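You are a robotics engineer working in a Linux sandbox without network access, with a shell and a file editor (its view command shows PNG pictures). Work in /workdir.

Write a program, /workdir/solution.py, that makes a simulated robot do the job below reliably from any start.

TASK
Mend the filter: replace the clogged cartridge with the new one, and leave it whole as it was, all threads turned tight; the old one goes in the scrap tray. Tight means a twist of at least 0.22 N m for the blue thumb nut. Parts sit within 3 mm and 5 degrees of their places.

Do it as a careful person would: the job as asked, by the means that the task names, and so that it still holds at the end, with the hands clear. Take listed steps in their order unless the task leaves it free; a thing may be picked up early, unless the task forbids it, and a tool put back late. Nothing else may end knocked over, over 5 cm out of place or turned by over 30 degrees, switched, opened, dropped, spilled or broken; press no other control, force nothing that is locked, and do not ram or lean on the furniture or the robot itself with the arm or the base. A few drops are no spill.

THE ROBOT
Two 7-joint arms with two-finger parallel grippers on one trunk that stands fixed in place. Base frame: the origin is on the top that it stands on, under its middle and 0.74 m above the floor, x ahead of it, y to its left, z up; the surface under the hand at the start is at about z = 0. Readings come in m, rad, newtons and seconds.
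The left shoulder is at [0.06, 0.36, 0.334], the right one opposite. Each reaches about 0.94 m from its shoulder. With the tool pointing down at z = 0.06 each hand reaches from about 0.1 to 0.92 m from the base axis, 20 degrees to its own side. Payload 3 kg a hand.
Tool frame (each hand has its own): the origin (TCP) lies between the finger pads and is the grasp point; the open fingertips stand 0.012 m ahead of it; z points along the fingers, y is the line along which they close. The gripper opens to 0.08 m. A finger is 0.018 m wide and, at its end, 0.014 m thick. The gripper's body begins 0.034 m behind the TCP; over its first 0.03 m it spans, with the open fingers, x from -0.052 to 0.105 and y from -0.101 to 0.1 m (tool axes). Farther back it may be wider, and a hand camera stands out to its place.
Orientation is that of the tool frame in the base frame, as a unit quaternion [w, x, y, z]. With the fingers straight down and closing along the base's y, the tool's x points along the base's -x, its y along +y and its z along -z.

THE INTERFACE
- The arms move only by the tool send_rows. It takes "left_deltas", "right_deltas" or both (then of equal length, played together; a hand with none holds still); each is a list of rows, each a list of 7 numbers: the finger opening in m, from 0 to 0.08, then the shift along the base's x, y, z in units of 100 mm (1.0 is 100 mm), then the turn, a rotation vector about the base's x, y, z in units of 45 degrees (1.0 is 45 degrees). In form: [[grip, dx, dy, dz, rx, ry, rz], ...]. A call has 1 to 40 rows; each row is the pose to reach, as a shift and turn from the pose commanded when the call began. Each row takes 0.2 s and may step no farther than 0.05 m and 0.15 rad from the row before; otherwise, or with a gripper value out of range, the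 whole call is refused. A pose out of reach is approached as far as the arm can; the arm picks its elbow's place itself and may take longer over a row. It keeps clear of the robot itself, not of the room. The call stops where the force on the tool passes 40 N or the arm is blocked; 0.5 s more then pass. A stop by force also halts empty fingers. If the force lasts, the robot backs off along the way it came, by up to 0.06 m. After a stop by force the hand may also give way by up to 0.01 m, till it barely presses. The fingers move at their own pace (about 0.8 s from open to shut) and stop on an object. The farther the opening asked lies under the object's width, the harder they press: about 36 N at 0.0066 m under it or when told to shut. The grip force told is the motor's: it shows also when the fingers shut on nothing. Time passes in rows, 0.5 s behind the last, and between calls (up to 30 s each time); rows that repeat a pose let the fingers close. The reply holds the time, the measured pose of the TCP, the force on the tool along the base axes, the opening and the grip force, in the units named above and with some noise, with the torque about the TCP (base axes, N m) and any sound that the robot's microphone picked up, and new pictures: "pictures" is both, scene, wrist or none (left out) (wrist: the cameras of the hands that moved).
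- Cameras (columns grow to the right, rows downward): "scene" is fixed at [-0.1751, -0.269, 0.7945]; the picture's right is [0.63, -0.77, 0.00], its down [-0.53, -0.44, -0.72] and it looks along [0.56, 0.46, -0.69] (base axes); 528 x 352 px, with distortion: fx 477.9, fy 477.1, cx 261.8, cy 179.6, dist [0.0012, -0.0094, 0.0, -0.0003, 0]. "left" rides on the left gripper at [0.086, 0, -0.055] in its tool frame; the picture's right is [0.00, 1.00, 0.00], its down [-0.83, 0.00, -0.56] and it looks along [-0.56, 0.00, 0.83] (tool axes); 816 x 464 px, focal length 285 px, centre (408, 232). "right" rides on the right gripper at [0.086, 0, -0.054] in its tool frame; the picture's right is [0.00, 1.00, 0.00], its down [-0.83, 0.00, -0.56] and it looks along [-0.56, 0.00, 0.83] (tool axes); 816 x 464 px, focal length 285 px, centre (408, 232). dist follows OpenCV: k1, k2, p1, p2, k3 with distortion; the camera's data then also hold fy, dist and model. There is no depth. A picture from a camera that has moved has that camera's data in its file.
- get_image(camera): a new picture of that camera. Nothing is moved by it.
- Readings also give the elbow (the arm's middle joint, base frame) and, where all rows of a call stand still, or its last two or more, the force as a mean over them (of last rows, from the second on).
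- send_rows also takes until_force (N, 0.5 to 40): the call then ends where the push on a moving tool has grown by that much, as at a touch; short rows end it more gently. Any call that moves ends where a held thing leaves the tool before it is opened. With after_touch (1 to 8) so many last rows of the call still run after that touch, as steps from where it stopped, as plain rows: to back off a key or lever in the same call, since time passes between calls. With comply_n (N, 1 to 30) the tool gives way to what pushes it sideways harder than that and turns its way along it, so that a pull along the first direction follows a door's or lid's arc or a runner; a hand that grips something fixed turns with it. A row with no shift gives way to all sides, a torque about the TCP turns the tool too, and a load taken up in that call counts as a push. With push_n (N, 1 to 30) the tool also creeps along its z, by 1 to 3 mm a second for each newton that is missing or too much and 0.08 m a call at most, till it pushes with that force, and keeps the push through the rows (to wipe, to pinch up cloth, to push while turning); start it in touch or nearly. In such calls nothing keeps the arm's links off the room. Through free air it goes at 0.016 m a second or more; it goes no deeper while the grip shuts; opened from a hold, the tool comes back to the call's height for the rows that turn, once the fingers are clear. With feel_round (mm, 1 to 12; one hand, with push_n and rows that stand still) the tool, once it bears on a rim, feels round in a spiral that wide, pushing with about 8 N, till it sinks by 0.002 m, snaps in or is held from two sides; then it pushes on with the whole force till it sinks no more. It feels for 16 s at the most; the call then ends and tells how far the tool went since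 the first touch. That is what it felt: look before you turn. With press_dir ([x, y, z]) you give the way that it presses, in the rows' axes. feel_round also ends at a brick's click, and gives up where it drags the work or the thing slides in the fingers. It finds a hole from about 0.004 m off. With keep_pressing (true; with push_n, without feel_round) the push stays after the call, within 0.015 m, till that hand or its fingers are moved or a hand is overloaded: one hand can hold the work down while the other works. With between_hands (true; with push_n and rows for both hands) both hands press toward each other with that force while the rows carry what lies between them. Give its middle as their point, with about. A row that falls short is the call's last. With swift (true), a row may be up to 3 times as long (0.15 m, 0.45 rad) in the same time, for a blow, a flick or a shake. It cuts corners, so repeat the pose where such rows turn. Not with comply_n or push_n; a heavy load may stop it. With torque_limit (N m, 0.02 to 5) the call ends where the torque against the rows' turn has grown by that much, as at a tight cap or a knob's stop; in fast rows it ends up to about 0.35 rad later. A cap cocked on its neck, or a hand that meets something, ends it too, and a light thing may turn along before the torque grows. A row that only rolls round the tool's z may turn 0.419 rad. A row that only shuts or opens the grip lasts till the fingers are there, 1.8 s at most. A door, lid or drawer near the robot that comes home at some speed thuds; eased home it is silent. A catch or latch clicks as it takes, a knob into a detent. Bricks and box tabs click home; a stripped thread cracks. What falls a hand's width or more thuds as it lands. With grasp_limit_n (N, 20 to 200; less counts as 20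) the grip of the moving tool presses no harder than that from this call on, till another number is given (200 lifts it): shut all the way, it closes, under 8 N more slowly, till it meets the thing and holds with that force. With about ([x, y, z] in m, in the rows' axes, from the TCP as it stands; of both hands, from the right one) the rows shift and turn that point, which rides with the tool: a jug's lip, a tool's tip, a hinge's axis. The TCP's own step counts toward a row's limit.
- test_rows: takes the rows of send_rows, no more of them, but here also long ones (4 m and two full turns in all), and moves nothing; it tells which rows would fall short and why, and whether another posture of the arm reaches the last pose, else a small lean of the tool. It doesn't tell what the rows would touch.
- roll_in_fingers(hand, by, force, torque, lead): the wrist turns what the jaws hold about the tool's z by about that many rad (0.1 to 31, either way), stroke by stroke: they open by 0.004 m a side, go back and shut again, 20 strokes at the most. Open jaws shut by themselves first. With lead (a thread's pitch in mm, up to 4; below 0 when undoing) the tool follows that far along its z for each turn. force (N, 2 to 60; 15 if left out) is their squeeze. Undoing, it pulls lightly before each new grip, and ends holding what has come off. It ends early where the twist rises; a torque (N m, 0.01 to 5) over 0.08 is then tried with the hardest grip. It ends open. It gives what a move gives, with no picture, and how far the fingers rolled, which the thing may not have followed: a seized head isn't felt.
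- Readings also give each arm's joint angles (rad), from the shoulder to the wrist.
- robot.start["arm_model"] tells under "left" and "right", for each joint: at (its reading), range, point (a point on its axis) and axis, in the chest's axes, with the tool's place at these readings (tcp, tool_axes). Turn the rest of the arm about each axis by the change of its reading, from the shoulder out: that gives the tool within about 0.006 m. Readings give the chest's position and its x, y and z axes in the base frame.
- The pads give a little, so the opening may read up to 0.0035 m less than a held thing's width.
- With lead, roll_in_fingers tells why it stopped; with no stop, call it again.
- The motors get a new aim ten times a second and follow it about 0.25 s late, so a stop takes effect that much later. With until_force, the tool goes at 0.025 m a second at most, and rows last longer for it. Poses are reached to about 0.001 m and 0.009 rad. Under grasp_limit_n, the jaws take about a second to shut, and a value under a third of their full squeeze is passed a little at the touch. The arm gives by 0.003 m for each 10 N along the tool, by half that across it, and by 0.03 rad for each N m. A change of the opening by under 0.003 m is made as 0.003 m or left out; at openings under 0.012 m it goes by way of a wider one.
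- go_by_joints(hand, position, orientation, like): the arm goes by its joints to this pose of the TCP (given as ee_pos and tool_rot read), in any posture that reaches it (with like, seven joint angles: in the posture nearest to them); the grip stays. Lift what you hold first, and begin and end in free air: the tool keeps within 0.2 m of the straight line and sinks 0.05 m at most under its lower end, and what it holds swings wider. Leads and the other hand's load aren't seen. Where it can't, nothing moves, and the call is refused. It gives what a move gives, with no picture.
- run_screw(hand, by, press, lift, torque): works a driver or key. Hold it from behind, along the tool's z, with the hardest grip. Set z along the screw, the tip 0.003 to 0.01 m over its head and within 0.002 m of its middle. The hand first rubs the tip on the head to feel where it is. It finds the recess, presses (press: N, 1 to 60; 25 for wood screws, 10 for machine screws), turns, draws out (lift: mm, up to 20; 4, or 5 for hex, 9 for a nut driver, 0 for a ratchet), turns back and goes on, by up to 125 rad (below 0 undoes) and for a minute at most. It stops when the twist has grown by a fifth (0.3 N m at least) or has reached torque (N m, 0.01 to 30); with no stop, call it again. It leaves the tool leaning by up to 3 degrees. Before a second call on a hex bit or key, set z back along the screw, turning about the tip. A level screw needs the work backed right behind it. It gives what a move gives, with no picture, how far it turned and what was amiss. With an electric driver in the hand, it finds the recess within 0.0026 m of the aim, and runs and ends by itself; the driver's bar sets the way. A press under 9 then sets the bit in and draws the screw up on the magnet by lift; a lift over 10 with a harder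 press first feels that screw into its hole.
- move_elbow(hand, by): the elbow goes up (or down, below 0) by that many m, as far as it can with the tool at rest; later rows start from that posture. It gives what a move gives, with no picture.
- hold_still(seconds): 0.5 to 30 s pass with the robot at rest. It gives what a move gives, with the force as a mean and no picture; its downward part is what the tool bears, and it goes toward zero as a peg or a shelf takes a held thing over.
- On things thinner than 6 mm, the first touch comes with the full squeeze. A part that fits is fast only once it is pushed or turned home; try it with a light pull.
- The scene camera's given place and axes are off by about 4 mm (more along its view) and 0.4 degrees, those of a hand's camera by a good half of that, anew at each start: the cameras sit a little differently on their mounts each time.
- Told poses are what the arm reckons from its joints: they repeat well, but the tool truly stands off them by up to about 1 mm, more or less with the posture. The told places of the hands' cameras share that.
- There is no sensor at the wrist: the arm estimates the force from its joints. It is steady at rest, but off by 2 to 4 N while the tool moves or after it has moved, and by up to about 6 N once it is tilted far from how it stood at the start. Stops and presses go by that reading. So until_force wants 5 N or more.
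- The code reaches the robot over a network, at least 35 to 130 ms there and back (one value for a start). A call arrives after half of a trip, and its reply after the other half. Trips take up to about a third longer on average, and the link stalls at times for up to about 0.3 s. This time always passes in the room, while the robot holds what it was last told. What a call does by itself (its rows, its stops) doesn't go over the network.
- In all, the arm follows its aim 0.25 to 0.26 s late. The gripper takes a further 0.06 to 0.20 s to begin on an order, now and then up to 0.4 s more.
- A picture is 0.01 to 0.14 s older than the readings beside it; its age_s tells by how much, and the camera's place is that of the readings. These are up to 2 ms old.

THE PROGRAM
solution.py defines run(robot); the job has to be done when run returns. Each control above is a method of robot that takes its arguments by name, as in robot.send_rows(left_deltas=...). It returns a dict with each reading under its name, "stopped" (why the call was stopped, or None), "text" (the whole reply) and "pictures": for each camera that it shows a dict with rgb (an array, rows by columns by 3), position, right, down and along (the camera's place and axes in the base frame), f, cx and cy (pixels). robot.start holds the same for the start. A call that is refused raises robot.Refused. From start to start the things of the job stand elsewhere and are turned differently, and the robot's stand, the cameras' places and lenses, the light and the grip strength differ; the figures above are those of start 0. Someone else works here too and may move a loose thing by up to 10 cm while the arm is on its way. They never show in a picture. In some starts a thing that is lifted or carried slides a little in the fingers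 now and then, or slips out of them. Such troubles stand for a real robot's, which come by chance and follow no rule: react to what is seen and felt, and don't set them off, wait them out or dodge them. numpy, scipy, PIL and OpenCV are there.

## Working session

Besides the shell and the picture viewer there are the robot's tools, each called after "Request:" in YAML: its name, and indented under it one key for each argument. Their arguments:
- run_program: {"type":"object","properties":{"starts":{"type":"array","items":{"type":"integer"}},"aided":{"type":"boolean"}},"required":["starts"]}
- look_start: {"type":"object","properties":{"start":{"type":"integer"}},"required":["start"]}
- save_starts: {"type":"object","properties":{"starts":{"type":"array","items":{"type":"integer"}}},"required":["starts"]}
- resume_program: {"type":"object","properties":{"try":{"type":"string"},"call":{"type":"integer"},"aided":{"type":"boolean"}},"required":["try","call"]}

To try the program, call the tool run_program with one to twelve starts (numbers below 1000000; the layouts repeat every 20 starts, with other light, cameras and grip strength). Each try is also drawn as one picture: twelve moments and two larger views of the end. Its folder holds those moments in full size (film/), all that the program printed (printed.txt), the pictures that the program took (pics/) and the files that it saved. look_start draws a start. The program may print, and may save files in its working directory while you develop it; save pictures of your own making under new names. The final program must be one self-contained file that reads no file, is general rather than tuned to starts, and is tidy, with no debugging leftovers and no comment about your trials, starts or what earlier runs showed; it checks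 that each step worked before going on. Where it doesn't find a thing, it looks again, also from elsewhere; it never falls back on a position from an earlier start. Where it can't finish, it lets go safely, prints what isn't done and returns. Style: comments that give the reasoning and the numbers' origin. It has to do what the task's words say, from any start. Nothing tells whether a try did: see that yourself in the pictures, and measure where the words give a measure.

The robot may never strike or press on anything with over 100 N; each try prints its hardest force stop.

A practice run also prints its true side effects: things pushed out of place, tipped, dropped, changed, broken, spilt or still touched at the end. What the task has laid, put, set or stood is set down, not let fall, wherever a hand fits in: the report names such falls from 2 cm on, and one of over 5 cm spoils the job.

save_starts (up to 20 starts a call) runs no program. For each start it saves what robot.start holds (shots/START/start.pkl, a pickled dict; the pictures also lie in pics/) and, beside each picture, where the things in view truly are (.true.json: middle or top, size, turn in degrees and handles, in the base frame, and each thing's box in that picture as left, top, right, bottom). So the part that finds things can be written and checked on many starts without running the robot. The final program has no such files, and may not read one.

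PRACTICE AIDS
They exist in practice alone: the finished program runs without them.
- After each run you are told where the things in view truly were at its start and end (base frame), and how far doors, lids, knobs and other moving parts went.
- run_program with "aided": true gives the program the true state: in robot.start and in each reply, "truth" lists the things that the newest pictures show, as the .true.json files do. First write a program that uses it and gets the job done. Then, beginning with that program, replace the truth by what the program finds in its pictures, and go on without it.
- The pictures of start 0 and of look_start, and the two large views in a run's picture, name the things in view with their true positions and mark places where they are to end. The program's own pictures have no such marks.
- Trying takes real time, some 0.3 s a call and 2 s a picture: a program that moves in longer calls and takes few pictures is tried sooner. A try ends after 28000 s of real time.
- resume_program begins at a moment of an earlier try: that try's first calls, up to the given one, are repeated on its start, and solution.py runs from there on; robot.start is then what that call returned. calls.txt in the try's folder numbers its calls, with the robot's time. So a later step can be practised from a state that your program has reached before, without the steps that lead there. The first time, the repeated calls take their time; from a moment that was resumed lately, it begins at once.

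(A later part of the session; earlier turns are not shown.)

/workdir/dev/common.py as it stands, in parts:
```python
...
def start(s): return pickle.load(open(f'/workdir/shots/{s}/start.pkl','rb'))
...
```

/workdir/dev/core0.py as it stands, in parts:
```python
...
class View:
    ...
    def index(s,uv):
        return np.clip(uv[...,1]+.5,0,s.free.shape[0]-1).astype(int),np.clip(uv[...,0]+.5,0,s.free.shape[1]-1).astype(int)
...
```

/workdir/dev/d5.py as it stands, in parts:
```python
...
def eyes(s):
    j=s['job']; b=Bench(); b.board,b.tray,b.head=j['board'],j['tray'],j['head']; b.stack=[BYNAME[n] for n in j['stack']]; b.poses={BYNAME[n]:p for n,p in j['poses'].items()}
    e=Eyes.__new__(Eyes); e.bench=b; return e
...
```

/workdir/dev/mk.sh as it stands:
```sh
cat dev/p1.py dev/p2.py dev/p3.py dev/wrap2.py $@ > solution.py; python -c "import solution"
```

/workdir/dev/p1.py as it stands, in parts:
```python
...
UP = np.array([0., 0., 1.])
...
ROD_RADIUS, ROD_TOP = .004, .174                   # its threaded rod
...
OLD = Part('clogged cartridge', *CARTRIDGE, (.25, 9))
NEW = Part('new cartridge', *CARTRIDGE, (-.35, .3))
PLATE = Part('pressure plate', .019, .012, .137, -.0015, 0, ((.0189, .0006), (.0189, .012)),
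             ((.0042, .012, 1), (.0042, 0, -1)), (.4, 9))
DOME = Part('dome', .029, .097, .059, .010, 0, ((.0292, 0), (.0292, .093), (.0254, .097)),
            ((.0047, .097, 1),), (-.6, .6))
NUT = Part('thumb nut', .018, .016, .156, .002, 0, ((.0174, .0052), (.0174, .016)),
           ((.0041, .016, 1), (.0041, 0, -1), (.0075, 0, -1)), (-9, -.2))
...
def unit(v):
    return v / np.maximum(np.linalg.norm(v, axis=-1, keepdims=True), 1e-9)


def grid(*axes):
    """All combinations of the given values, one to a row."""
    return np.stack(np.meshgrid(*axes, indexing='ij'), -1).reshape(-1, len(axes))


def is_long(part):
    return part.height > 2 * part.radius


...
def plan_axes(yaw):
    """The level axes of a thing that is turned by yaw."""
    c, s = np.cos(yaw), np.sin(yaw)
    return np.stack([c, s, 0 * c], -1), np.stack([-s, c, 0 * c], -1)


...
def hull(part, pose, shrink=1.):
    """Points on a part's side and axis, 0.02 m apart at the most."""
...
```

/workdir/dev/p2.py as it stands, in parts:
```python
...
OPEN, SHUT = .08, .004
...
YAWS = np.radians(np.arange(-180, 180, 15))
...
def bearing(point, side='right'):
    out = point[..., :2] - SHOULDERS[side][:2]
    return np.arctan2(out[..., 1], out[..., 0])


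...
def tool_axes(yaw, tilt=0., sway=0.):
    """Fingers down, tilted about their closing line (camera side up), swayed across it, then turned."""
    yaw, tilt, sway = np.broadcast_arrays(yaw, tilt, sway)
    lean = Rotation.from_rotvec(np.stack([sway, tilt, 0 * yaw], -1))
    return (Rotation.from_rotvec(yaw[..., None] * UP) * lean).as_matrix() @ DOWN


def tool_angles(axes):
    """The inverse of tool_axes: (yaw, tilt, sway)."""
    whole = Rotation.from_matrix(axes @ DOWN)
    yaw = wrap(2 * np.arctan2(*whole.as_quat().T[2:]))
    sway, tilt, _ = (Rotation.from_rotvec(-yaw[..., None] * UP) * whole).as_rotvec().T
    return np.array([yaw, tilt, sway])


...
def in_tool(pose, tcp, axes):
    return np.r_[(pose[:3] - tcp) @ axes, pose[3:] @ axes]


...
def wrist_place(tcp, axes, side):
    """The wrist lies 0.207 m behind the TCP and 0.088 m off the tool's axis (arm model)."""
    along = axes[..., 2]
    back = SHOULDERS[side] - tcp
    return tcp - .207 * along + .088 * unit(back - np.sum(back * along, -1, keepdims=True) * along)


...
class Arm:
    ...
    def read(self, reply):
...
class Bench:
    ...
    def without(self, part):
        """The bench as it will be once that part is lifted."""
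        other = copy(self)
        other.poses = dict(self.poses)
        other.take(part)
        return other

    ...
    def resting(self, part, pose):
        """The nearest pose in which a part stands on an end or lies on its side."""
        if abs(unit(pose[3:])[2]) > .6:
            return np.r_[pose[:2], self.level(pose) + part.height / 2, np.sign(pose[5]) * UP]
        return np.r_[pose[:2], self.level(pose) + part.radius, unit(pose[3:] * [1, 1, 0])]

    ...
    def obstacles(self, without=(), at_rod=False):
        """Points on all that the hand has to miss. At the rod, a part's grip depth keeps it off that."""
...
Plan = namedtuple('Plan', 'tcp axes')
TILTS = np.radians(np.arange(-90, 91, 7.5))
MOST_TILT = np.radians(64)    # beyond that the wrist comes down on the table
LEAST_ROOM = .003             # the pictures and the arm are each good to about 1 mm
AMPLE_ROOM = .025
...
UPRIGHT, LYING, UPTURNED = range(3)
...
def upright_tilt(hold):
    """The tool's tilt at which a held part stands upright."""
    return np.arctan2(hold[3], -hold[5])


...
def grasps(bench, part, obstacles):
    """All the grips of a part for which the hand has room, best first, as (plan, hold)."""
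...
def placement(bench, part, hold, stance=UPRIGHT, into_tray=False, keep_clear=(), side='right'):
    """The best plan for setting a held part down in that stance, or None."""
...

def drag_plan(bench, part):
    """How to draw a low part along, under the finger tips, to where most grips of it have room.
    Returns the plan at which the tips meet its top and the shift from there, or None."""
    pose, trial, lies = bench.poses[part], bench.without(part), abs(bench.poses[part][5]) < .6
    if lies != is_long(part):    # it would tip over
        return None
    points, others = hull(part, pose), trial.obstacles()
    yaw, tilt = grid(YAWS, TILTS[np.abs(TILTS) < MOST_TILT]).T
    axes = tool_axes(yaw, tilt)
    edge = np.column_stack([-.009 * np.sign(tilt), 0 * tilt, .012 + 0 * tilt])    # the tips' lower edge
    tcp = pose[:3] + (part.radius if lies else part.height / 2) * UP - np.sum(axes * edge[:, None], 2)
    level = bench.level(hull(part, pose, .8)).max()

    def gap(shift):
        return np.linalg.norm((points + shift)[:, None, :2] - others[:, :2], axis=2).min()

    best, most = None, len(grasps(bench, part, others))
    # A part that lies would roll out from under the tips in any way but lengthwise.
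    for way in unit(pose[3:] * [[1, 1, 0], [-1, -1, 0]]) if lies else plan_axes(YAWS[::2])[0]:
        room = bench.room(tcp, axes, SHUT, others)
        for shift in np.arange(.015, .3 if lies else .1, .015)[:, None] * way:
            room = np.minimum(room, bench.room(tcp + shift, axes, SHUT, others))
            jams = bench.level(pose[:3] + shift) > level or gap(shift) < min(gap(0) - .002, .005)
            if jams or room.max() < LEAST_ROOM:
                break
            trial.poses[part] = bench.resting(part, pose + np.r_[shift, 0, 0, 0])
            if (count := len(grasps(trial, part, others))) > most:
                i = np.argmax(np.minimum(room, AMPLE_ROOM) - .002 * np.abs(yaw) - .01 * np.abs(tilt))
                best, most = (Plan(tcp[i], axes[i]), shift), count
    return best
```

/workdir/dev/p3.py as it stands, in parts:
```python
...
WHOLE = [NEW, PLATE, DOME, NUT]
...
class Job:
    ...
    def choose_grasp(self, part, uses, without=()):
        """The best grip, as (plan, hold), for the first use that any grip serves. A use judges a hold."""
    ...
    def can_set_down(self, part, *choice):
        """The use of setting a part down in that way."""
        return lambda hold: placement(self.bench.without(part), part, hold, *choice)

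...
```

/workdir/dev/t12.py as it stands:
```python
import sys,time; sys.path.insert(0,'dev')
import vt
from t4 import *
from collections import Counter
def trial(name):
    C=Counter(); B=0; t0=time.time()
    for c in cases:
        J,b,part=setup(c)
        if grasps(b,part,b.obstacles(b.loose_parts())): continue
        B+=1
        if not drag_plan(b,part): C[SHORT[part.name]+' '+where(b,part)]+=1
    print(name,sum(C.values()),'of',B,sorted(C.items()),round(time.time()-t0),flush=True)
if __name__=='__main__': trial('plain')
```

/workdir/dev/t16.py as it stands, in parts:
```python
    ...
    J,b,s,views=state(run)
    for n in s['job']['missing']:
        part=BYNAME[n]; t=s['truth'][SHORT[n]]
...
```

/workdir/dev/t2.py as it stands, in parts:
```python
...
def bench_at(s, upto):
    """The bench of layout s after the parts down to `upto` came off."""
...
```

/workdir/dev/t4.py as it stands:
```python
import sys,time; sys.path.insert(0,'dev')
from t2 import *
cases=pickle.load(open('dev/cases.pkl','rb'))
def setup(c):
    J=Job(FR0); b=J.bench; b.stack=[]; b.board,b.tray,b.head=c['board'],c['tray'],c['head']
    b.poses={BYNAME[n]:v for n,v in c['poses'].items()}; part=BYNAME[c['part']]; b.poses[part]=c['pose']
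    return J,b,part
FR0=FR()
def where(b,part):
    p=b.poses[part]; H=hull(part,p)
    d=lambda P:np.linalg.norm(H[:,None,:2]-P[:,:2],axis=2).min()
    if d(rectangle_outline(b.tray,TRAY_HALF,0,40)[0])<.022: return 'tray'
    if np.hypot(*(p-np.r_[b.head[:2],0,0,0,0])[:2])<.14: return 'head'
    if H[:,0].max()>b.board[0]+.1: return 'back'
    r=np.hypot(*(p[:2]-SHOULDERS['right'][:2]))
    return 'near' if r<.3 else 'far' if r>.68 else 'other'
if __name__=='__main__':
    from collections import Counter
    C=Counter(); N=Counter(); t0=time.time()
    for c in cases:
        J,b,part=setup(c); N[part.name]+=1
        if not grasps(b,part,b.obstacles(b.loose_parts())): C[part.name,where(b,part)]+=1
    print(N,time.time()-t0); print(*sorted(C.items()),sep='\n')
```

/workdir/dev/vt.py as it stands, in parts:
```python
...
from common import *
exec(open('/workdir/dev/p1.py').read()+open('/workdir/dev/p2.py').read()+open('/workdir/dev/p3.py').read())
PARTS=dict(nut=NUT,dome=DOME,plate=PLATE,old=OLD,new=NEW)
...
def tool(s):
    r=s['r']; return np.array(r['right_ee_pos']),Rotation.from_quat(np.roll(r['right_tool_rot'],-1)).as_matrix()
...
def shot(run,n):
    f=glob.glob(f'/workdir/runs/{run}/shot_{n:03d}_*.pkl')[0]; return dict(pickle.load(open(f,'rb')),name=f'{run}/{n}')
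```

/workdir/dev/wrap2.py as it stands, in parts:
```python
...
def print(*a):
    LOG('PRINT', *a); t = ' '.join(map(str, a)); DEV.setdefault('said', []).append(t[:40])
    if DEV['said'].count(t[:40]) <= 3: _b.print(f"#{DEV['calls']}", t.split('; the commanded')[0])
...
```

View /workdir/dev/a.png

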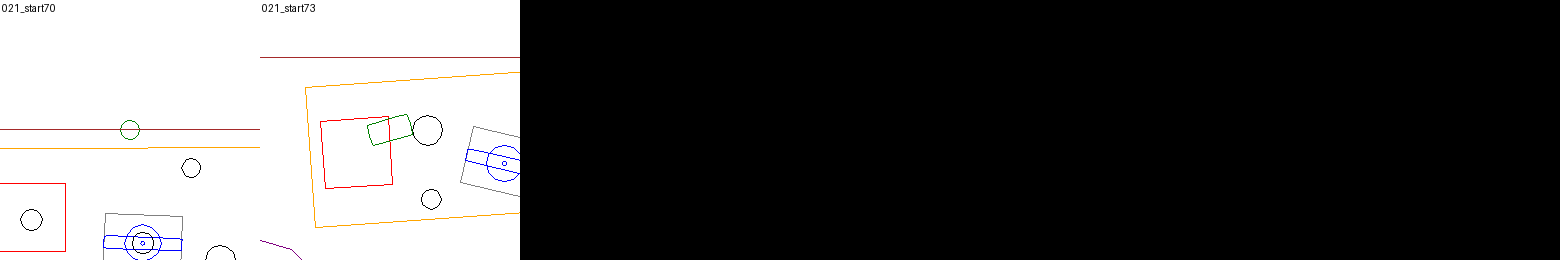

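```bash
cd /workdir; python - <<'E'
p=open('dev/p2.py').read()
a=p.index('def drag_plan(')
p=p[:a]+'''def drag_plan(bench, part):
    """How to draw a low part along, under the finger tips, to where most grips of it have room.
    Returns the plan at which the tips meet its top and the shift from there, or None."""
    pose, trial = bench.poses[part], bench.without(part)
    if is_long(part) == (abs(pose[5]) > .6):    # it would tip over
        return None
    # A part that lies would roll out from under the tips in any way but lengthwise.
    ways = unit(pose[3:] * [[1, 1, 0], [-1, -1, 0]]) if is_long(part) else plan_axes(YAWS[::2])[0]
    low, long = sorted([part.radius, part.height / 2])
    others, level = trial.obstacles(), bench.level(hull(part, pose, .8)).max()
    yaw, tilt = grid(YAWS, TILTS[np.abs(TILTS) < MOST_TILT]).T
    axes = tool_axes(yaw, tilt)
    edge = axes[..., 2] * .012 - axes[..., 0] * .009 * np.sign(tilt)[:, None]    # the tips' lower edge
    best, most = None, len(grasps(bench, part, others))
    for way in ways:
        along, across = np.array([way, np.cross(UP, way)]) @ (others - pose[:3]).T
        in_the_way = (along > 0) & (np.abs(across) < part.radius - .003) & (others[:, 2] > level + .003)
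        tcp = pose[:3] + low * UP + long / 2 * way - edge    # drawn from ahead of its middle, it trails
        room = bench.room(tcp, axes, SHUT, others)
        for shift in np.arange(.015, along[in_the_way].min(initial=.3) - long, .015)[:, None] * way:
            room = np.minimum(room, bench.room(tcp + shift, axes, SHUT, others))
            if room.max() < LEAST_ROOM or bench.level(pose[:3] + shift) > level:
                break
            trial.poses[part] = bench.resting(part, pose + np.r_[shift, 0, 0, 0])
            if (count := len(grasps(trial, part, others))) > most + 10 * (best is not None):
                i = np.argmax(np.minimum(room, AMPLE_ROOM) - .002 * np.abs(yaw) - .01 * np.abs(tilt))
                best, most = (Plan(tcp[i], axes[i]), shift), count
    return best
'''
open('dev/p2.py','w').write(p)
p=open('dev/t16.py').read()
p=p.replace("for n in s['job']['missing']:","for n in list(s['job']['missing']) or [NEW.name if '107' in run else OLD.name]:")
open('dev/t16.py','w').write(p)
E
python dev/t16.py 021_start60 021_start67 021_start69 021_start70 021_start73; python dev/t12.py; python - <<'E'
import sys; sys.path.insert(0,'/workdir/dev')
from t2 import *
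J=bench_at(7,4); b=J.bench
for a in range(0,180,15):
    b.poses[NEW]=np.r_[.259,-.316,.029,np.cos(np.radians(a)),np.sin(np.radians(a)),0]
    d=drag_plan(b,NEW); print(a,len(grasps(b,NEW,b.obstacles([NEW]))),d and (np.degrees(tool_angles(d[0].axes)).round(),d[1].round(3)))
E
```

```text
021_start60 159 274.2 [] clogged cartridge [ 0.37   0.349  0.029 -0.184  0.983  0.019] 0.45 1 (array([0., 0., 0.]), array([ 0.003, -0.015,  0.   ])) [True, True, True, True]
021_start67 647 1199.9 [] clogged cartridge [0.524 0.065 0.021 0.019 1.    0.003] 0.52 2 (array([0., 8., 0.]), array([0.001, 0.045, 0.   ])) [True, True, True, True]
021_start69 186 310.1 [] clogged cartridge [ 0.322  0.198  0.029  0.999 -0.023 -0.025] 0.43 0 (array([75., 15.,  0.]), array([-0.015,  0.   , -0.   ])) [True, True, True, True]
021_start70 211 360.1 ['new'] pressure plate [ 0.543  0.074  0.006 -0.017 -0.016  1.   ] 0.86 0 (array([  0., -15.,   0.]), array([-0.015, -0.   , -0.   ])) [True, True, True]
021_start73 323 613.7 [] clogged cartridge [ 0.398  0.109  0.057  0.278 -0.951 -0.135] 0.35 7 None [False, False, False, False]
plain 28 of 113 [('dome back', 1), ('new back', 4), ('new head', 1), ('old back', 3), ('old far', 2), ('old head', 2), ('old other', 2), ('old tray', 13)] 71
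0 5 (array([ 0., 30.,  0.]), array([0.105, 0.   , 0.   ]))
15 6 (array([ 0., 30.,  0.]), array([0.174, 0.047, 0.   ]))
30 6 (array([ 0., 30.,  0.]), array([0.065, 0.037, 0.   ]))
45 3 (array([ 0., 30.,  0.]), array([0.021, 0.021, 0.   ]))
60 2 (array([ 0., 30.,  0.]), array([0.008, 0.013, 0.   ]))
75 1 (array([ 0., 30.,  0.]), array([0.004, 0.014, 0.   ]))
90 0 (array([ 0., 38.,  0.]), array([0.   , 0.015, 0.   ]))
105 0 (array([ 0., 38.,  0.]), array([-0.019,  0.072,  0.   ]))
120 0 (array([30., 38., -0.]), array([-0.067,  0.117,  0.   ]))
135 0 (array([ 0., 38.,  0.]), array([ 0.053, -0.053,  0.   ]))
150 1 (array([-15.,  30.,   0.]), array([ 0.013, -0.007,  0.   ]))
165 5 (array([ 0., 30.,  0.]), array([ 0.043, -0.012,  0.   ]))
```

```bash
cd /workdir; sed -i 's/ > most + 10 \* (best is not None):/ > 1.2 * most:    # worth the longer way/' dev/p2.py; for r in 021_start60 021_start69 021_start70 021_start73 022_start107; do echo $r; tail -3 runs/$r/calls.txt | cut -c1-100; done; cat > dev/x_resume.py <<'E'


# ---- resume helper (development only) ----
_STATES = {274: [], 310: [], 360: [NEW], 333: []}
_init3 = Job.__init__
def _init4(self, robot):
    _init3(self, robot)
    stack = _STATES[min(_STATES, key=lambda t: abs(t - robot.start['t']))]
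    self.bench.stack = list(stack)
    self.sound = sum(a is b for a, b in zip(stack, WHOLE)) if stack[:1] == [NEW] else 0
    self.missing = {p: None for p in (NEW, OLD, PLATE, NUT, DOME) if p not in stack}
Job.__init__ = _init4
E
sh dev/mk.sh dev/x_resume.py; awk 'length>120{print FILENAME": "FNR}' dev/p?.py
```

```text
021_start60
159 274.3 s get_image
160 275.2 s send_rows
161 276.2 s send_rows
021_start69
186 310.2 s get_image
187 311.0 s send_rows
188 312.0 s send_rows
021_start70
211 360.2 s get_image
212 361.1 s send_rows
213 362.7 s send_rows
021_start73
323 613.8 s get_image
324 614.7 s send_rows
325 616.3 s send_rows
022_start107
192 333.0 s get_image
193 333.9 s send_rows
194 335.5 s send_rows
```

Request:
resume_program:
  try: "022_start107"
  call: 194
  aided: true

```text
start 107: the program ran to its end; ended at 773 s after 251 calls; force stops 0; side effects: none; picture: runs/031_start107/film.png
truly, at the start (base frame, m): filter head middle [0.344, 0.009, 0.092], turned -41.0 degrees; new cartridge middle [0.347, -0.294, 0.048], turned 115.0 degrees; pressure plate middle [0.344, 0.009, 0.143], turned -41.0 degrees; filter dome middle [0.344, 0.009, 0.108], turned -41.0 degrees; blue thumb nut middle [0.344, 0.009, 0.164], turned -41.0 degrees; clogged cartridge middle [0.344, 0.009, 0.098], turned -41.0 degrees; scrap tray top [0.371, 0.205, 0.013], turned 90.0 degrees; scrap tray middle [0.371, 0.205, 0.024], turned -90.0 degrees; filter leaflet middle [0.645, -0.205, 0.133], turned -89.0 degrees; filter board middle [0.371, -0.02, 0.005], turned -90.0 degrees
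truly, at the end (base frame, m): filter head middle [0.344, 0.008, 0.092], turned -41.0 degrees; new cartridge middle [0.345, 0.008, 0.098], turned 150.0 degrees; pressure plate middle [0.345, 0.008, 0.143], turned 1.0 degrees; filter dome middle [0.345, 0.008, 0.107], turned -41.0 degrees; blue thumb nut middle [0.344, 0.008, 0.164], turned -81.0 degrees; clogged cartridge middle [0.374, 0.204, 0.052], turned 61.0 degrees; scrap tray top [0.371, 0.205, 0.013], turned 90.0 degrees; scrap tray middle [0.371, 0.205, 0.024], turned -90.0 degrees; folded orange t-shirt middle [0.351, 0.64, 0.031], turned -89.0 degrees; folded orange t-shirt middle [0.361, 0.644, 0.01], turned -91.0 degrees; filter board middle [0.371, -0.02, 0.005], turned -90.0 degrees; peg tin middle [0.606, 0.75, 0.028], turned 90.0 degrees; teal peg middle [0.607, 0.655, 0.008], turned -96.0 degrees; black peg middle [0.607, 0.59, 0.008], turned -82.0 degrees
#242 The thumb nut is tight, at about 0.60 N m.
#251 The filter is mended, and the clogged cartridge is in the tray.
t=773 real=832 calls=251
```

Request:
resume_program:
  try: "021_start69"
  call: 188
  aided: true

```text
start 69: the program ran to its end; ended at 519 s after 96 calls; force stops 0; side effects: none; picture: runs/032_start69/film.png
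truly, at the start (base frame, m): filter head middle [0.32, 0.072, 0.092], turned -78.0 degrees; new cartridge middle [0.39, -0.228, 0.048], turned -117.0 degrees; pressure plate middle [0.32, 0.072, 0.143], turned -78.0 degrees; filter dome middle [0.32, 0.072, 0.108], turned -78.0 degrees; blue thumb nut middle [0.32, 0.072, 0.164], turned -78.0 degrees; clogged cartridge middle [0.32, 0.072, 0.098], turned -78.0 degrees; scrap tray top [0.362, 0.285, 0.013], turned 93.0 degrees; filter leaflet middle [0.636, -0.18, 0.133], turned -90.0 degrees; scrap tray middle [0.362, 0.285, 0.024], turned -87.0 degrees; filter board middle [0.373, 0.06, 0.005], turned -87.0 degrees
truly, at the end (base frame, m): filter head middle [0.32, 0.072, 0.092], turned -78.0 degrees; new cartridge middle [0.39, -0.227, 0.048], turned -117.0 degrees; pressure plate middle [0.39, -0.071, 0.015], turned 27.0 degrees; filter dome middle [0.45, 0.16, 0.058], turned -63.0 degrees; blue thumb nut middle [0.283, -0.089, 0.017], turned -68.0 degrees; clogged cartridge middle [0.293, 0.193, 0.029], turned -90.0 degrees; scrap tray top [0.362, 0.286, 0.013], turned 92.0 degrees; folded orange t-shirt middle [0.351, 0.74, 0.031], turned -89.0 degrees; scrap tray middle [0.362, 0.286, 0.024], turned -88.0 degrees; folded orange t-shirt middle [0.361, 0.744, 0.01], turned -91.0 degrees; filter board middle [0.373, 0.06, 0.005], turned -87.0 degrees; orange t-shirt middle [0.104, 0.784, 0.036], its own corners (two of the hem, then the upper outer ends) [[0.025, 0.78, 0.005], [0.097, 0.788, 0.005], [0.153, 0.686, 0.005], [0.049, 0.861, 0.005]], the middle of its top edge [0.188, 0.761, 0.009], 20% lying open; black peg middle [0.607, 0.69, 0.008], turned -82.0 degrees; teal peg middle [0.607, 0.755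, 0.008], turned -96.0 degrees; white wash basket middle [0.101, 0.775, 0.04], turned -90.0 degrees; peg tin middle [0.606, 0.85, 0.028], turned 90.0 degrees
#91 Setback: there is no room for the clogged cartridge.
#91 Setback: there is no room for the clogged cartridge.
#91 Setback: there is no room for the clogged cartridge.
#96 Not done: fitting the new cartridge, fitting the pressure plate, fitting the dome, fitting the thumb nut, scrapping the clogged cartridge
t=519 real=500 calls=96
```

Request:
resume_program:
  try: "021_start70"
  call: 213
  aided: true

```text
start 70: the program ran to its end; ended at 760 s after 231 calls; force stops 0; side effects: none; picture: runs/033_start70/film.png
truly, at the start (base frame, m): filter head middle [0.326, 0.05, 0.092], turned -92.0 degrees; new cartridge middle [0.341, -0.168, 0.048], turned 109.0 degrees; pressure plate middle [0.326, 0.05, 0.143], turned -92.0 degrees; filter dome middle [0.326, 0.05, 0.108], turned -92.0 degrees; blue thumb nut middle [0.326, 0.05, 0.164], turned -92.0 degrees; clogged cartridge middle [0.326, 0.05, 0.098], turned -92.0 degrees; scrap tray top [0.373, 0.266, 0.013], turned 90.0 degrees; scrap tray middle [0.373, 0.266, 0.024], turned -90.0 degrees; filter leaflet middle [0.633, -0.173, 0.133], turned -92.0 degrees; filter board middle [0.374, 0.041, 0.005], turned -90.0 degrees
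truly, at the end (base frame, m): filter head middle [0.325, 0.05, 0.092], turned -92.0 degrees; new cartridge middle [0.325, 0.05, 0.098], turned 140.0 degrees; pressure plate middle [0.326, 0.051, 0.143], turned -22.0 degrees; filter dome middle [0.326, 0.05, 0.107], turned -107.0 degrees; blue thumb nut middle [0.325, 0.05, 0.164], turned -138.0 degrees; clogged cartridge middle [0.37, 0.264, 0.052], turned -92.0 degrees; scrap tray top [0.372, 0.266, 0.013], turned 90.0 degrees; scrap tray middle [0.372, 0.266, 0.024], turned -90.0 degrees; folded orange t-shirt middle [0.351, 0.74, 0.031], turned -89.0 degrees; folded orange t-shirt middle [0.361, 0.744, 0.01], turned -91.0 degrees; filter board middle [0.374, 0.041, 0.005], turned -90.0 degrees; black peg middle [0.607, 0.69, 0.008], turned -82.0 degrees; teal peg middle [0.607, 0.755, 0.008], turned -96.0 degrees; peg tin middle [0.606, 0.85, 0.028], turned 90.0 degrees
#57 Setback: the hand met something on its way.
#222 The thumb nut is tight, at about 0.56 N m.
#231 The filter is mended, and the clogged cartridge is in the tray.
t=760 real=821 calls=231
```

```bash
cd /workdir; cat dev/lg.sh; sh dev/lg.sh 032_start69 50 96 210 | grep -v "^      fit fit_at_rest<right\|fit right_way" | tail -75; echo; sh dev/lg.sh 033_start70 44 60 250 | grep -v "^      "
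```

```text
#!/bin/sh
# usage: lg.sh run from to
awk -v a=$2 -v b=$3 '{ if (match($0, /^  #[0-9]+/)) { n = substr($0, 4, RLENGTH-3)+0 } if (n>=a && n<=b) print }' runs/$1/log.txt | sed -e 's/stopped in row/row/; s/ (right hand)//; s/^ *//; s/, /,/g' | cut -c1-${4:-210}
PRINT Setback: there is no room for the clogged cartridge.
PRINT Setback: there is no room for the clogged cartridge.
PRINT Setback: there is no room for the clogged cartridge.
PRINT Setback: there is no room for the clogged cartridge.
PRINT Setback: there is no room for the clogged cartridge.
PRINT Setback: there is no room for the clogged cartridge.
PRINT Setback: there is no room for the clogged cartridge.
PRINT Setback: there is no room for the clogged cartridge.
PRINT Setback: there is no room for the clogged cartridge.
PRINT Setback: there is no room for the clogged cartridge.
PRINT Setback: there is no room for the clogged cartridge.
PRINT Setback: there is no room for the clogged cartridge.
PRINT Setback: there is no room for the clogged cartridge.
PRINT Setback: there is no room for the clogged cartridge.
PRINT Setback: there is no room for the clogged cartridge.
PRINT Setback: there is no room for the clogged cartridge.
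PRINT Setback: there is no room for the clogged cartridge.
PRINT Setback: there is no room for the clogged cartridge.
PRINT Setback: there is no room for the clogged cartridge.
PRINT Setback: there is no room for the clogged cartridge.
PRINT Setback: there is no room for the clogged cartridge.
PRINT Setback: there is no room for the clogged cartridge.
PRINT Setback: there is no room for the clogged cartridge.
PRINT Setback: there is no room for the clogged cartridge.
PRINT Setback: there is no room for the clogged cartridge.
PRINT Setback: there is no room for the clogged cartridge.
PRINT Setback: there is no room for the clogged cartridge.
PRINT Setback: there is no room for the clogged cartridge.
PRINT Setback: there is no room for the clogged cartridge.
PRINT Setback: there is no room for the clogged cartridge.
PRINT Setback: there is no room for the clogged cartridge.
PRINT Setback: there is no room for the clogged cartridge.
PRINT Setback: there is no room for the clogged cartridge.
PRINT Setback: there is no room for the clogged cartridge.
PRINT Setback: there is no room for the clogged cartridge.
PRINT Setback: there is no room for the clogged cartridge.
PRINT Setback: there is no room for the clogged cartridge.
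PRINT Setback: there is no room for the clogged cartridge.
PRINT Setback: there is no room for the clogged cartridge.
PRINT Setback: there is no room for the clogged cartridge.
PRINT Setback: there is no room for the clogged cartridge.
PRINT Setback: there is no room for the clogged cartridge.
PRINT Setback: there is no room for the clogged cartridge.
PRINT Setback: there is no room for the clogged cartridge.
PRINT Setback: there is no room for the clogged cartridge.
PRINT Setback: there is no room for the clogged cartridge.
PRINT Setback: there is no room for the clogged cartridge.
PRINT Setback: there is no room for the clogged cartridge.
PRINT Setback: there is no room for the clogged cartridge.
PRINT Setback: there is no room for the clogged cartridge.
PRINT Setback: there is no room for the clogged cartridge.
PRINT Setback: there is no room for the clogged cartridge.
PRINT Setback: there is no room for the clogged cartridge.
PRINT Setback: there is no room for the clogged cartridge.
PRINT Setback: there is no room for the clogged cartridge.
PRINT Setback: there is no room for the clogged cartridge.
PRINT Setback: there is no room for the clogged cartridge.
PRINT Setback: there is no room for the clogged cartridge.
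PRINT Setback: there is no room for the clogged cartridge.
PRINT Setback: there is no room for the clogged cartridge.
PRINT Setback: there is no room for the clogged cartridge.
PRINT Setback: there is no room for the clogged cartridge.
PRINT Setback: there is no room for the clogged cartridge.
PRINT Setback: there is no room for the clogged cartridge.
PRINT Setback: there is no room for the clogged cartridge.
PRINT Setback: there is no room for the clogged cartridge.
PRINT Setback: there is no room for the clogged cartridge.
PRINT Setback: there is no room for the clogged cartridge.
PRINT Setback: there is no room for the clogged cartridge.
#92 t=505/486 l go<rise<leave p=[360.4,679.6,320.4] F=[-1.5,-0.9,-0.6] Tz=-0.11 w=0.08 q4=2.44 q7=-0.66 q3=-0.5 ey=0.39
#93 t=510/491 r leave p=[265.7,193.1,100.5] F=[0.6,0.9,-0.6] Tz=-0.12 w=0.0395 q4=2.09 q7=1.53 q3=0.2 ey=-0.17 || old=[0.293,0.193,0.103] tilt 90 yaw -89.0
#94 t=514/496 r leave p=[265.7,193.2,26.6] F=[0.3,1.6,-1.0] Tz=-0.16 w=0.0395 q4=2.04 q7=1.60 q3=0.1 ey=-0.13 row 17: the force on the tool changed by as much as was asked || old=[0.293,0.193,0.029] tilt 90 yaw
#95 t=516/498 r jaws<let_go<leave p=[265.8,193.2,26.6] F=[0.2,1.6,-1.1] Tz=-0.16 w=0.0625 q4=2.04 q7=1.60 q3=0.1 ey=-0.13
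#96 t=519/500 r go<rise<leave p=[266.1,193.4,300.5] F=[-2.0,0.1,-1.9] Tz=-0.38 w=0.0625 q4=1.99 q7=1.36 q3=0.3 ey=-0.24
PRINT Not done: fitting the new cartridge,fitting the pressure plate,fitting the dome,fitting the thumb nut,scrapping the clogged cartridge

#44 t=457/446 r go<rise<rise_clear<drag p=[521.0,26.9,197.6] F=[1.6,-0.6,-4.1] Tz=0.04 w=0.004 q4=2.17 q7=0.85 q3=-0.4 ey=-0.23 the right forearm leant on something,up to 18 N || head=[0.325,0.051,0.092] tilt 0 yaw -92.0 new=[0.324,0.051,0.098] tilt 
#45 t=459/446 r go<travel<look_at<lookouts p=[517.2,35.4,253.7] F=[1.0,-0.1,-2.7] Tz=0.06 w=0.0798 q4=1.94 q7=0.64 q3=-0.3 ey=-0.24
#46 shot 19 look_at<lookouts<search<find_missing
#47 t=461/449 r go<travel<look_at<confirm p=[523.3,36.5,203.6] F=[-1.7,0.1,-1.3] Tz=0.11 w=0.0798 q4=1.96 q7=0.70 q3=-0.3 ey=-0.22
#48 shot 20 look_at<confirm<search<find_missing
#49 t=465/452 r go<travel<look_at<confirm p=[523.5,36.7,204.3] F=[-1.5,0.7,-0.5] Tz=0.14 w=0.0798 q4=1.97 q7=-0.92 q3=-0.1 ey=-0.24
#50 shot 21 look_at<confirm<search<find_missing
fit confirm<search<find_missing q=0.78 x=[526.1,36.9,5.9] [-0.004,-0.02,1.0] d=[-0.5,-0.0,0.4]
fit fit_at_rest<confirm<search q=0.76 x=[526.1,36.8,5.9] [-0.0,-0.0,1.0] d=[-0.0,-0.1,-0.1]
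#51 t=468/454 r go<travel<look_at<pick p=[523.2,36.7,203.6] F=[0.4,-0.1,-1.1] Tz=0.07 w=0.0798 q4=1.96 q7=0.62 q3=-0.3 ey=-0.22
#52 shot 22 look_at<pick<put_on
fit fit_at_rest<track<sight q=0.75 x=[525.9,36.8,6.1] [-0.0,-0.0,1.0] d=[-0.2,-0.0,0.1]
#53 t=470/456 r go<travel<pick<put_on p=[522.5,36.5,196.0] F=[-0.9,0.7,0.9] Tz=0.13 w=0.0798 q4=2.05 q7=0.71 q3=-0.3 ey=-0.22
#54 t=471/456 r jaws<pick<put_on p=[522.5,36.4,195.9] F=[-0.6,0.8,0.9] Tz=0.13 w=0.0597 q4=2.05 q7=0.71 q3=-0.3 ey=-0.22
#55 t=478/460 r go<lower<pick<put_on p=[522.8,36.7,48.6] F=[-1.1,-0.5,0.3] Tz=0.11 w=0.0597 q4=2.03 q7=0.65 q3=-0.3 ey=-0.16
#56 shot 23 pick<put_on
fit fit_at_rest<track<sight q=0.69 x=[524.2,37.2,7.7] [-0.0,0.0,1.0] d=[-1.6,0.4,1.7]
#57 t=480/462 r go<lower<pick<put_on p=[522.3,37.0,13.5] F=[-0.3,-1.6,1.7] Tz=0.16 w=0.0597 q4=2.00 q7=0.64 q3=-0.2 ey=-0.15 row 9: the force on the tool changed by as much as was asked
PRINT Setback: the hand met something on its way.
#58 t=483/463 r go<rise<rise_clear<travel p=[522.9,36.5,202.0] F=[-1.6,-0.2,-2.9] Tz=0.12 w=0.0597 q4=2.05 q7=0.71 q3=-0.3 ey=-0.22
#59 t=485/464 r go<travel<look_at<take_stock p=[321.4,49.5,259.5] F=[-0.2,0.4,-1.6] Tz=0.12 w=0.0798 q4=2.37 q7=1.01 q3=-0.2 ey=-0.32
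#60 shot 24 look_at<take_stock
fit find_flat<find_head<take_stock q=0.74 x=[323.4,50.4,-37.9] [] d=[-2.1,0.9,0.6]
```

```bash
cd /workdir; sh dev/lg.sh 032_start69 50 91 190 | grep -v "^fit\|^best\|no room\|shot" | tail -32; echo; sh dev/lg.sh 033_start70 34 44 330 | grep -v "^fit\|^best"; sh dev/lg.sh 033_start70 60 90 250 | grep -v "^fit\|^best" | grep -i "pick\|drag\|PRINT"
```

```text
#51 t=410/390 r go<travel<look_at<confirm p=[283.2,-87.9,210.4] F=[0.5,2.4,-0.6] Tz=-0.23 w=0.0796 q4=2.84 q7=0.70 q3=0.2 ey=-0.38
#53 t=414/392 r go<travel<look_at<confirm p=[282.8,-88.0,210.4] F=[0.1,2.2,-0.9] Tz=-0.19 w=0.0796 q4=2.84 q7=-0.86 q3=-0.1 ey=-0.40
#55 t=418/395 r go<travel<look_at<lookouts p=[376.6,-39.3,319.9] F=[-0.3,0.4,-2.5] Tz=-0.18 w=0.0796 q4=2.40 q7=0.76 q3=0.1 ey=-0.36
#57 t=424/402 r go<travel<look_at<confirm p=[451.6,161.9,209.7] F=[-0.3,0.5,-0.9] Tz=0.07 w=0.0796 q4=1.78 q7=0.87 q3=0.2 ey=-0.20
#59 t=428/405 r go<travel<look_at<confirm p=[451.5,161.7,210.0] F=[-0.3,1.4,-2.1] Tz=-0.22 w=0.0796 q4=1.78 q7=-0.73 q3=0.5 ey=-0.22
#61 t=432/408 r go<travel<look_at<scrap p=[361.0,284.4,260.0] F=[0.0,0.1,0.1] Tz=-0.2 w=0.0796 q4=1.43 q7=1.20 q3=0.2 ey=-0.15
#63 t=436/411 r go<travel<drag<bring_within_grip p=[301.7,192.7,202.6] F=[0.0,2.2,-0.8] Tz=0.03 w=0.0796 q4=1.74 q7=0.01 q3=0.4 ey=-0.18
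#64 t=437/412 r jaws<drag<bring_within_grip<scrap p=[301.8,192.7,202.5] F=[0.0,2.2,-0.8] Tz=0.03 w=0.0038 q4=1.74 q7=0.01 q3=0.4 ey=-0.18
#65 t=444/416 r drag<bring_within_grip<scrap p=[302.0,192.8,64.1] F=[0.9,-0.4,1.2] Tz=-0.12 w=0.0036 q4=1.76 q7=0.07 q3=0.4 ey=-0.14 row 30: the force on the tool changed by as much as was a
#66 t=445/419 r drag<bring_within_grip<scrap p=[287.2,193.5,62.8] F=[1.5,-0.1,3.2] Tz=-0.15 w=0.0036 q4=1.78 q7=0.09 q3=0.4 ey=-0.14 || old=[0.308,0.194,0.029] tilt 90 yaw -90.0
#67 t=446/422 r drag<bring_within_grip<scrap p=[272.0,193.8,62.7] F=[2.9,1.2,5.6] Tz=-0.18 w=0.0036 q4=1.81 q7=0.11 q3=0.4 ey=-0.14 || old=[0.293,0.194,0.029] tilt 90 yaw -90.0
#68 t=449/423 r go<rise<rise_clear<drag p=[272.3,192.6,200.3] F=[-0.6,1.1,-2.6] Tz=-0.22 w=0.0038 q4=1.79 q7=0.05 q3=0.4 ey=-0.18
#69 t=452/425 r go<travel<look_at<lookouts p=[292.4,196.9,257.3] F=[-2.1,2.0,-1.6] Tz=-0.18 w=0.08 q4=1.95 q7=1.23 q3=0.3 ey=-0.22
#71 t=459/434 r go<travel<look_at<confirm p=[371.4,287.6,207.0] F=[-1.1,1.0,-2.8] Tz=-0.07 w=0.08 q4=1.44 q7=0.91 q3=0.3 ey=-0.14
#73 t=463/437 r go<travel<look_at<confirm p=[371.5,288.4,206.9] F=[-0.8,1.9,-0.6] Tz=-0.13 w=0.08 q4=1.43 q7=-0.68 q3=0.6 ey=-0.15
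#75 t=466/440 r go<travel<look_at<confirm p=[290.3,193.4,207.1] F=[-1.5,0.5,-1.3] Tz=-0.02 w=0.08 q4=2.01 q7=0.91 q3=0.4 ey=-0.21
#77 t=470/443 r go<travel<look_at<confirm p=[290.9,192.9,207.2] F=[-0.5,1.7,-1.3] Tz=-0.21 w=0.08 q4=2.00 q7=-0.71 q3=0.6 ey=-0.22
#79 t=475/446 r go<travel<look_at<scrap p=[360.0,282.0,256.9] F=[-0.9,2.0,-1.1] Tz=-0.16 w=0.08 q4=1.45 q7=1.22 q3=0.3 ey=-0.16
#81 t=476/447 r go<travel<look_at<pick p=[292.8,193.5,207.4] F=[-0.4,2.6,-0.7] Tz=-0.11 w=0.08 q4=2.00 q7=1.25 q3=0.3 ey=-0.21
#83 t=478/448 r go<travel<pick<scrap p=[265.5,193.2,199.7] F=[-0.1,0.5,-0.9] Tz=-0.1 w=0.08 q4=2.08 q7=1.44 q3=0.3 ey=-0.21
#84 t=479/449 r jaws<pick<scrap p=[265.5,193.2,199.6] F=[0.2,0.5,-0.9] Tz=-0.09 w=0.0631 q4=2.08 q7=1.44 q3=0.3 ey=-0.21
#85 t=485/452 r go<lower<pick<scrap p=[265.9,193.2,67.2] F=[-1.3,0.8,-0.6] Tz=-0.04 w=0.0631 q4=2.07 q7=1.57 q3=0.2 ey=-0.15
#87 t=487/454 r go<lower<pick<scrap p=[265.7,193.7,26.8] F=[-0.6,1.4,0.5] Tz=-0.01 w=0.0631 q4=2.04 q7=1.60 q3=0.1 ey=-0.13
#89 t=489/457 r jaws<grip<pick<scrap p=[265.6,193.6,26.7] F=[-0.6,1.7,0.4] Tz=-0.02 w=0.0397 q4=2.04 q7=1.60 q3=0.1 ey=-0.13
#90 t=490/459 r go<rise<pick<scrap p=[265.7,193.2,36.9] F=[0.0,1.9,-2.4] Tz=-0.25 w=0.0395 q4=2.05 q7=1.59 q3=0.1 ey=-0.13 || old=[0.293,0.193,0.039] tilt 90 yaw -89.0
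#91 t=492/461 r go<rise<rise_clear<pick p=[265.9,193.5,204.8] F=[0.2,2.2,-2.8] Tz=-0.32 w=0.0395 q4=2.08 q7=1.43 q3=0.3 ey=-0.21 || old=[0.293,0.194,0.207] tilt 90 yaw -89.0

#34 shot 16 look_at<lookouts<search<find_missing
#35 t=434/422 r go<travel<look_at<confirm p=[290.5,-100.8,209.7] F=[-0.9,0.0,-1.9] Tz=0.21 w=0.08 q4=2.85 q7=0.76 q3=0.1 ey=-0.39
#36 shot 17 look_at<confirm<search<find_missing
#37 t=438/425 r go<travel<look_at<confirm p=[290.2,-101.2,209.2] F=[-0.5,-0.2,-1.2] Tz=0.04 w=0.08 q4=2.85 q7=-0.80 q3=-0.2 ey=-0.42
#38 shot 18 look_at<confirm<search<find_missing
#39 t=442/428 r go<travel<drag<bring_within_grip p=[543.8,66.5,202.0] F=[-0.7,-0.2,1.5] Tz=0.19 w=0.08 q4=2.00 q7=0.83 q3=-0.4 ey=-0.20
#40 t=443/429 r jaws<drag<bring_within_grip<put_on p=[543.8,66.4,202.0] F=[-0.7,-0.2,1.5] Tz=0.19 w=0.004 q4=2.00 q7=0.83 q3=-0.4 ey=-0.20
#41 t=451/434 r drag<bring_within_grip<put_on p=[544.6,66.1,26.2] F=[0.2,-0.3,-0.8] Tz=0.11 w=0.004 q4=1.94 q7=0.84 q3=-0.3 ey=-0.14 the right forearm leant on something,up to 5 N row 37: the force on the tool changed by as much as was asked
#42 t=453/438 r drag<bring_within_grip<put_on p=[535.1,47.9,26.0] F=[1.4,2.5,7.8] Tz=0.1 w=0.0037 q4=2.03 q7=0.83 q3=-0.3 ey=-0.14 the right forearm leant on something,up to 18 N || head=[0.322,0.05,0.094] tilt 2 yaw -92.0 new=[0.321,0.05,0.1] tilt 2 yaw 139.0 plate=[0.534,0.059,0.006] tilt 1 yaw -9.0
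#43 t=455/443 r drag<bring_within_grip<put_on p=[524.8,27.3,26.3] F=[-1.4,1.7,6.1] Tz=0.13 w=0.0037 q4=2.11 q7=0.83 q3=-0.3 ey=-0.15 the right forearm leant on something,up to 25 N || plate=[0.527,0.039,0.006] tilt 0 yaw -18.0
#44 t=457/446 r go<rise<rise_clear<drag p=[521.0,26.9,197.6] F=[1.6,-0.6,-4.1] Tz=0.04 w=0.004 q4=2.17 q7=0.85 q3=-0.4 ey=-0.23 the right forearm leant on something,up to 18 N || head=[0.325,0.051,0.092] tilt 0 yaw -92.0 new=[0.324,0.051,0.098] tilt 0 yaw 140.0 plate=[0.526,0.037,0.006] tilt 0 yaw -20.0
#71 t=497/475 r go<travel<drag<bring_within_grip p=[523.2,31.8,203.7] F=[-0.8,0.7,-0.4] Tz=0.11 w=0.0798 q4=1.97 q7=0.60 q3=-0.3 ey=-0.22
#72 t=500/476 r go<travel<drag<bring_within_grip p=[523.5,32.0,204.1] F=[-1.2,-0.2,-0.4] Tz=0.13 w=0.0798 q4=1.98 q7=-0.76 q3=-0.1 ey=-0.24
#73 t=503/478 r go<travel<drag<bring_within_grip p=[523.4,31.9,203.8] F=[0.7,-0.7,0.1] Tz=0.09 w=0.0798 q4=1.99 q7=-2.17 q3=0.1 ey=-0.25
#74 t=505/479 r go<travel<drag<bring_within_grip p=[524.4,26.7,204.2] F=[-0.4,-0.1,-0.5] Tz=0.12 w=0.0798 q4=2.16 q7=-1.49 q3=-0.1 ey=-0.24
#75 t=506/479 r jaws<drag<bring_within_grip<put_on p=[524.4,26.7,204.1] F=[-0.4,-0.2,-0.5] Tz=0.12 w=0.0035 q4=2.16 q7=-1.49 q3=-0.1 ey=-0.24
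#76 t=514/484 r drag<bring_within_grip<put_on p=[524.0,27.4,27.1] F=[-1.7,-1.4,-1.2] Tz=0.1 w=0.0035 q4=2.04 q7=-1.11 q3=-0.3 ey=-0.16 row 37: the force on the tool changed by as much as was asked
#77 t=516/486 r drag<bring_within_grip<put_on p=[524.2,6.6,26.8] F=[-2.0,2.5,5.7] Tz=-0.02 w=0.0035 q4=2.08 q7=-1.07 q3=-0.3 ey=-0.16 || plate=[0.527,0.017,0.006] tilt 0 yaw -21.0
#78 t=518/488 r drag<bring_within_grip<put_on p=[524.0,-15.3,26.9] F=[-1.0,2.1,7.1] Tz=0.16 w=0.0035 q4=2.12 q7=-1.03 q3=-0.4 ey=-0.17 || plate=[0.526,-0.005,0.006] tilt 1 yaw -21.0
#79 t=520/489 r go<rise<rise_clear<drag p=[524.2,-18.9,200.6] F=[-0.8,-0.3,-2.9] Tz=0.0 w=0.0035 q4=2.27 q7=-1.48 q3=-0.2 ey=-0.26 || plate=[0.526,-0.007,0.006] tilt 0 yaw -22.0
#89 t=538/501 r go<travel<look_at<pick p=[526.1,-10.1,205.8] F=[-0.7,-1.2,-2.2] Tz=0.06 w=0.0795 q4=2.08 q7=0.57 q3=-0.3 ey=-0.25
#90 shot 33 look_at<pick<put_on
```

```bash
cd /workdir; cat > dev/t17.py <<'E'
import sys; sys.path.insert(0,'dev')
from t4 import *
def at(run,n):
    s=shot(run,n); j=s['job']
    J=Job(FR0); b=J.bench; b.board,b.tray,b.head=j['board'],j['tray'],j['head']; b.stack=[BYNAME[n] for n in j['stack']]; b.poses={BYNAME[n]:v for n,v in j['poses'].items()}; J.eyes.mount=j['mount']
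    return J,b,s
if __name__=='__main__':
    J,b,s=at('033_start70',18); b.poses[NUT]=np.r_[.29,-.1,.017,UP]
    print({p.name:v.round(3) for p,v in b.poses.items()})
    p,sh=drag_plan(b,PLATE); print(p.tcp,np.degrees(tool_angles(p.axes)),sh)
    for t in ([.5446,.0661,.026],[.535,.048,.026],[.5248,.027,.026]):
        w=wrist_place(np.array(t),p.axes,'right'); print(w.round(3),(np.r_[b.head[:2],ROD_TOP]-w).round(3),np.linalg.norm(np.r_[b.head[:2],ROD_TOP]-w))
    fs=sorted(glob.glob('runs/032_start69/shot_*.pkl')); J,b,s=at('032_start69',len(fs)); 
    g,h=J.choose_grasp(OLD,[J.can_set_down(OLD,st,True) for st in (UPRIGHT,LYING)]); print(g.tcp,np.degrees(tool_angles(g.axes)),h,np.degrees(upright_tilt(h)))
    real=in_tool(b.poses[OLD],*tool(s)); print(real); real[3:]*=np.sign(real[3:]@h[3:]); real=np.r_[real[:3]*[1,0,1],unit(real[3:]*[1,0,1])]
    for hh in (h,real): print(np.degrees(upright_tilt(hh)),[[placement(b.without(OLD),OLD,hh,st,tr) is not None for st in range(3)] for tr in (True,False)])
E
python dev/t17.py; python - <<'E'
import sys; sys.path.insert(0,'/workdir/dev')
from common import *
fs=sorted(glob.glob('/workdir/runs/033_start70/film/*')); print([f[-12:] for f in fs])
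m=start(0)['arm_model']['right']; print(m)
E
```

```text
{'new cartridge': array([0.325, 0.05 , 0.098, 0.   , 0.   , 1.   ]), 'clogged cartridge': array([ 0.37 ,  0.264,  0.052, -0.   , -0.   ,  1.   ]), 'pressure plate': array([ 0.543,  0.074,  0.006, -0.   , -0.   ,  1.   ]), 'thumb nut': array([ 0.29 , -0.1  ,  0.017,  0.   ,  0.   ,  1.   ])}
[0.54386261 0.06605766 0.02592048] [  0. -15.   0.] [-0.0225     -0.03897114 -0.        ]
[0.434 0.001 0.211] [-0.108  0.048 -0.037] 0.12414864962124725
[ 0.424 -0.016  0.21 ] [-0.098  0.066 -0.036] 0.12369931926519785
[ 0.413 -0.037  0.21 ] [-0.087  0.086 -0.036] 0.12774487672396764
[0.26579376 0.19425785 0.03033166] [ 4.08257839e-01 -5.73488015e+00  1.14970373e-16] [-2.67690113e-02 -4.65984633e-18  3.52420719e-03  9.91444861e-01
  5.56532302e-19 -1.30526192e-01] 82.5
[-2.72014273e-02  6.95752496e-04  8.89771172e-04  9.86751528e-01
 -5.13177007e-03 -1.62157600e-01]
82.5 [[False, True, False], [False, False, False]]
80.66772274493613 [[False, False, False], [False, False, False]]
['lm/00_0s.png', 'm/01_31s.png', 'm/02_71s.png', 'm/03_98s.png', '/04_124s.png', '/05_183s.png', '/06_234s.png', '/07_322s.png', '/08_402s.png', '/09_503s.png', '/10_692s.png', '/11_760s.png']
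{'at': [0.71332, -0.31835, 0.19059, 2.18323, 0.06178, 1.27217, 0.87633], 'range': [[-2.86234, 2.86234], [-1.72788, 1.72788], [-2.86234, 2.86234], [0.10472, 3.03687], [-2.86234, 2.86234], [-0.57596, 3.12414], [-3.64774, 2.07694]], 'point': [[0.06, -0.36, 0.0], [0.06, -0.36, 0.0], [-0.0148, -0.4247, 0.3002], [0.0331, -0.3626, 0.3255], [0.2796, -0.0587, 0.2911], [0.2796, -0.0587, 0.2911], [0.3359, 0.0089, 0.1841]], 'axis': [[0.0, 0.0, 1.0], [-0.6544, 0.7562, 0.0], [-0.2367, -0.2048, 0.9497], [-0.7786, 0.6248, -0.0593], [0.6117, 0.7343, -0.2945], [-0.7684, 0.64, -0.0003], [0.0001, -0.0005, -1.0]], 'slides': [False, False, False, False, False, False, False], 'tcp': [0.3359, 0.0088, 0.0841], 'tool_axes': [[-1.0, 0.0, -0.0001], [0.0, 1.0, -0.0005], [0.0001, -0.0005, -1.0]]}
```

```bash
cd /workdir; grep -l "leant" runs/*/log.txt; grep -h "leant" runs/01[4-9]*/log.txt runs/02[0-7]*/log.txt | cut -c1-260 | head -20; python - <<'E'
import sys; sys.path.insert(0,'/workdir/dev')
from vt import *
# how near the rod came to the wrist in all low poses, in the arm's frame
rows=[]
for f in sorted(glob.glob('/workdir/runs/02[01]_*/shot_*pick*.pkl')+glob.glob('/workdir/runs/016_*/shot_*pick*.pkl')):
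    s=pickle.load(open(f,'rb')); j=s.get('job')
    if not j: continue
    t,A=tool(s); w=wrist_place(t,A,'right'); d=np.r_[j['head'][:2],ROD_TOP]-w; u,v=plan_axes(bearing(w))
    if d[2]>-.09 and np.hypot(*d[:2])<.17: rows.append((round(d@u,3),round(d@v,3),round(d[2],3),f.split('/')[-2]))
for r in sorted(rows,key=lambda r:-r[2])[:40]: print(*r)
E
```

```text
runs/021_start76/log.txt
runs/028_start0/log.txt
runs/029_start3/log.txt
runs/033_start70/log.txt
  #284 t=464/596 r _send2<go<rise<rise_clear p=[286.0, -28.1, 271.2] F=[0.3, 0.1, -0.8] Tz=-0.12 w=0.0396 q4=2.61 q7=-0.20 the right forearm leant on something, up to 23 N || new=[0.287, -0.03, 0.228] tilt 0 yaw 51.0
  #285 t=468/600 r _send2<go<travel<thread_on p=[355.2, 145.1, 270.8] F=[0.7, -1.0, -1.0] Tz=-0.07 w=0.0396 q4=2.04 q7=1.45 the right forearm leant on something, up to 21 N || new=[0.355, 0.145, 0.228] tilt 0 yaw -54.0
0.019 -0.168 -0.038 021_start79
0.072 0.11 -0.044 021_start67
-0.016 -0.126 -0.054 016_start34
0.041 0.076 -0.055 016_start10
-0.029 -0.147 -0.055 016_start35
-0.035 -0.12 -0.055 016_start39
0.08 -0.121 -0.055 020_start48
-0.016 -0.128 -0.055 020_start54
-0.028 -0.147 -0.055 020_start55
0.03 0.093 -0.055 021_start70
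0.071 0.104 -0.055 021_start79
0.029 0.163 -0.056 016_start10
0.051 0.106 -0.056 016_start34
0.018 0.097 -0.056 020_start42
-0.044 -0.134 -0.056 020_start42
0.088 0.142 -0.056 020_start44
0.013 0.098 -0.056 020_start44
0.006 -0.15 -0.056 020_start48
0.065 -0.139 -0.056 020_start52
-0.005 -0.126 -0.056 020_start53
0.054 0.104 -0.056 020_start54
0.047 -0.122 -0.056 020_start55
-0.02 -0.124 -0.056 021_start62
0.015 0.093 -0.056 021_start62
0.041 -0.141 -0.071 021_start76
0.074 0.107 -0.082 021_start67
```

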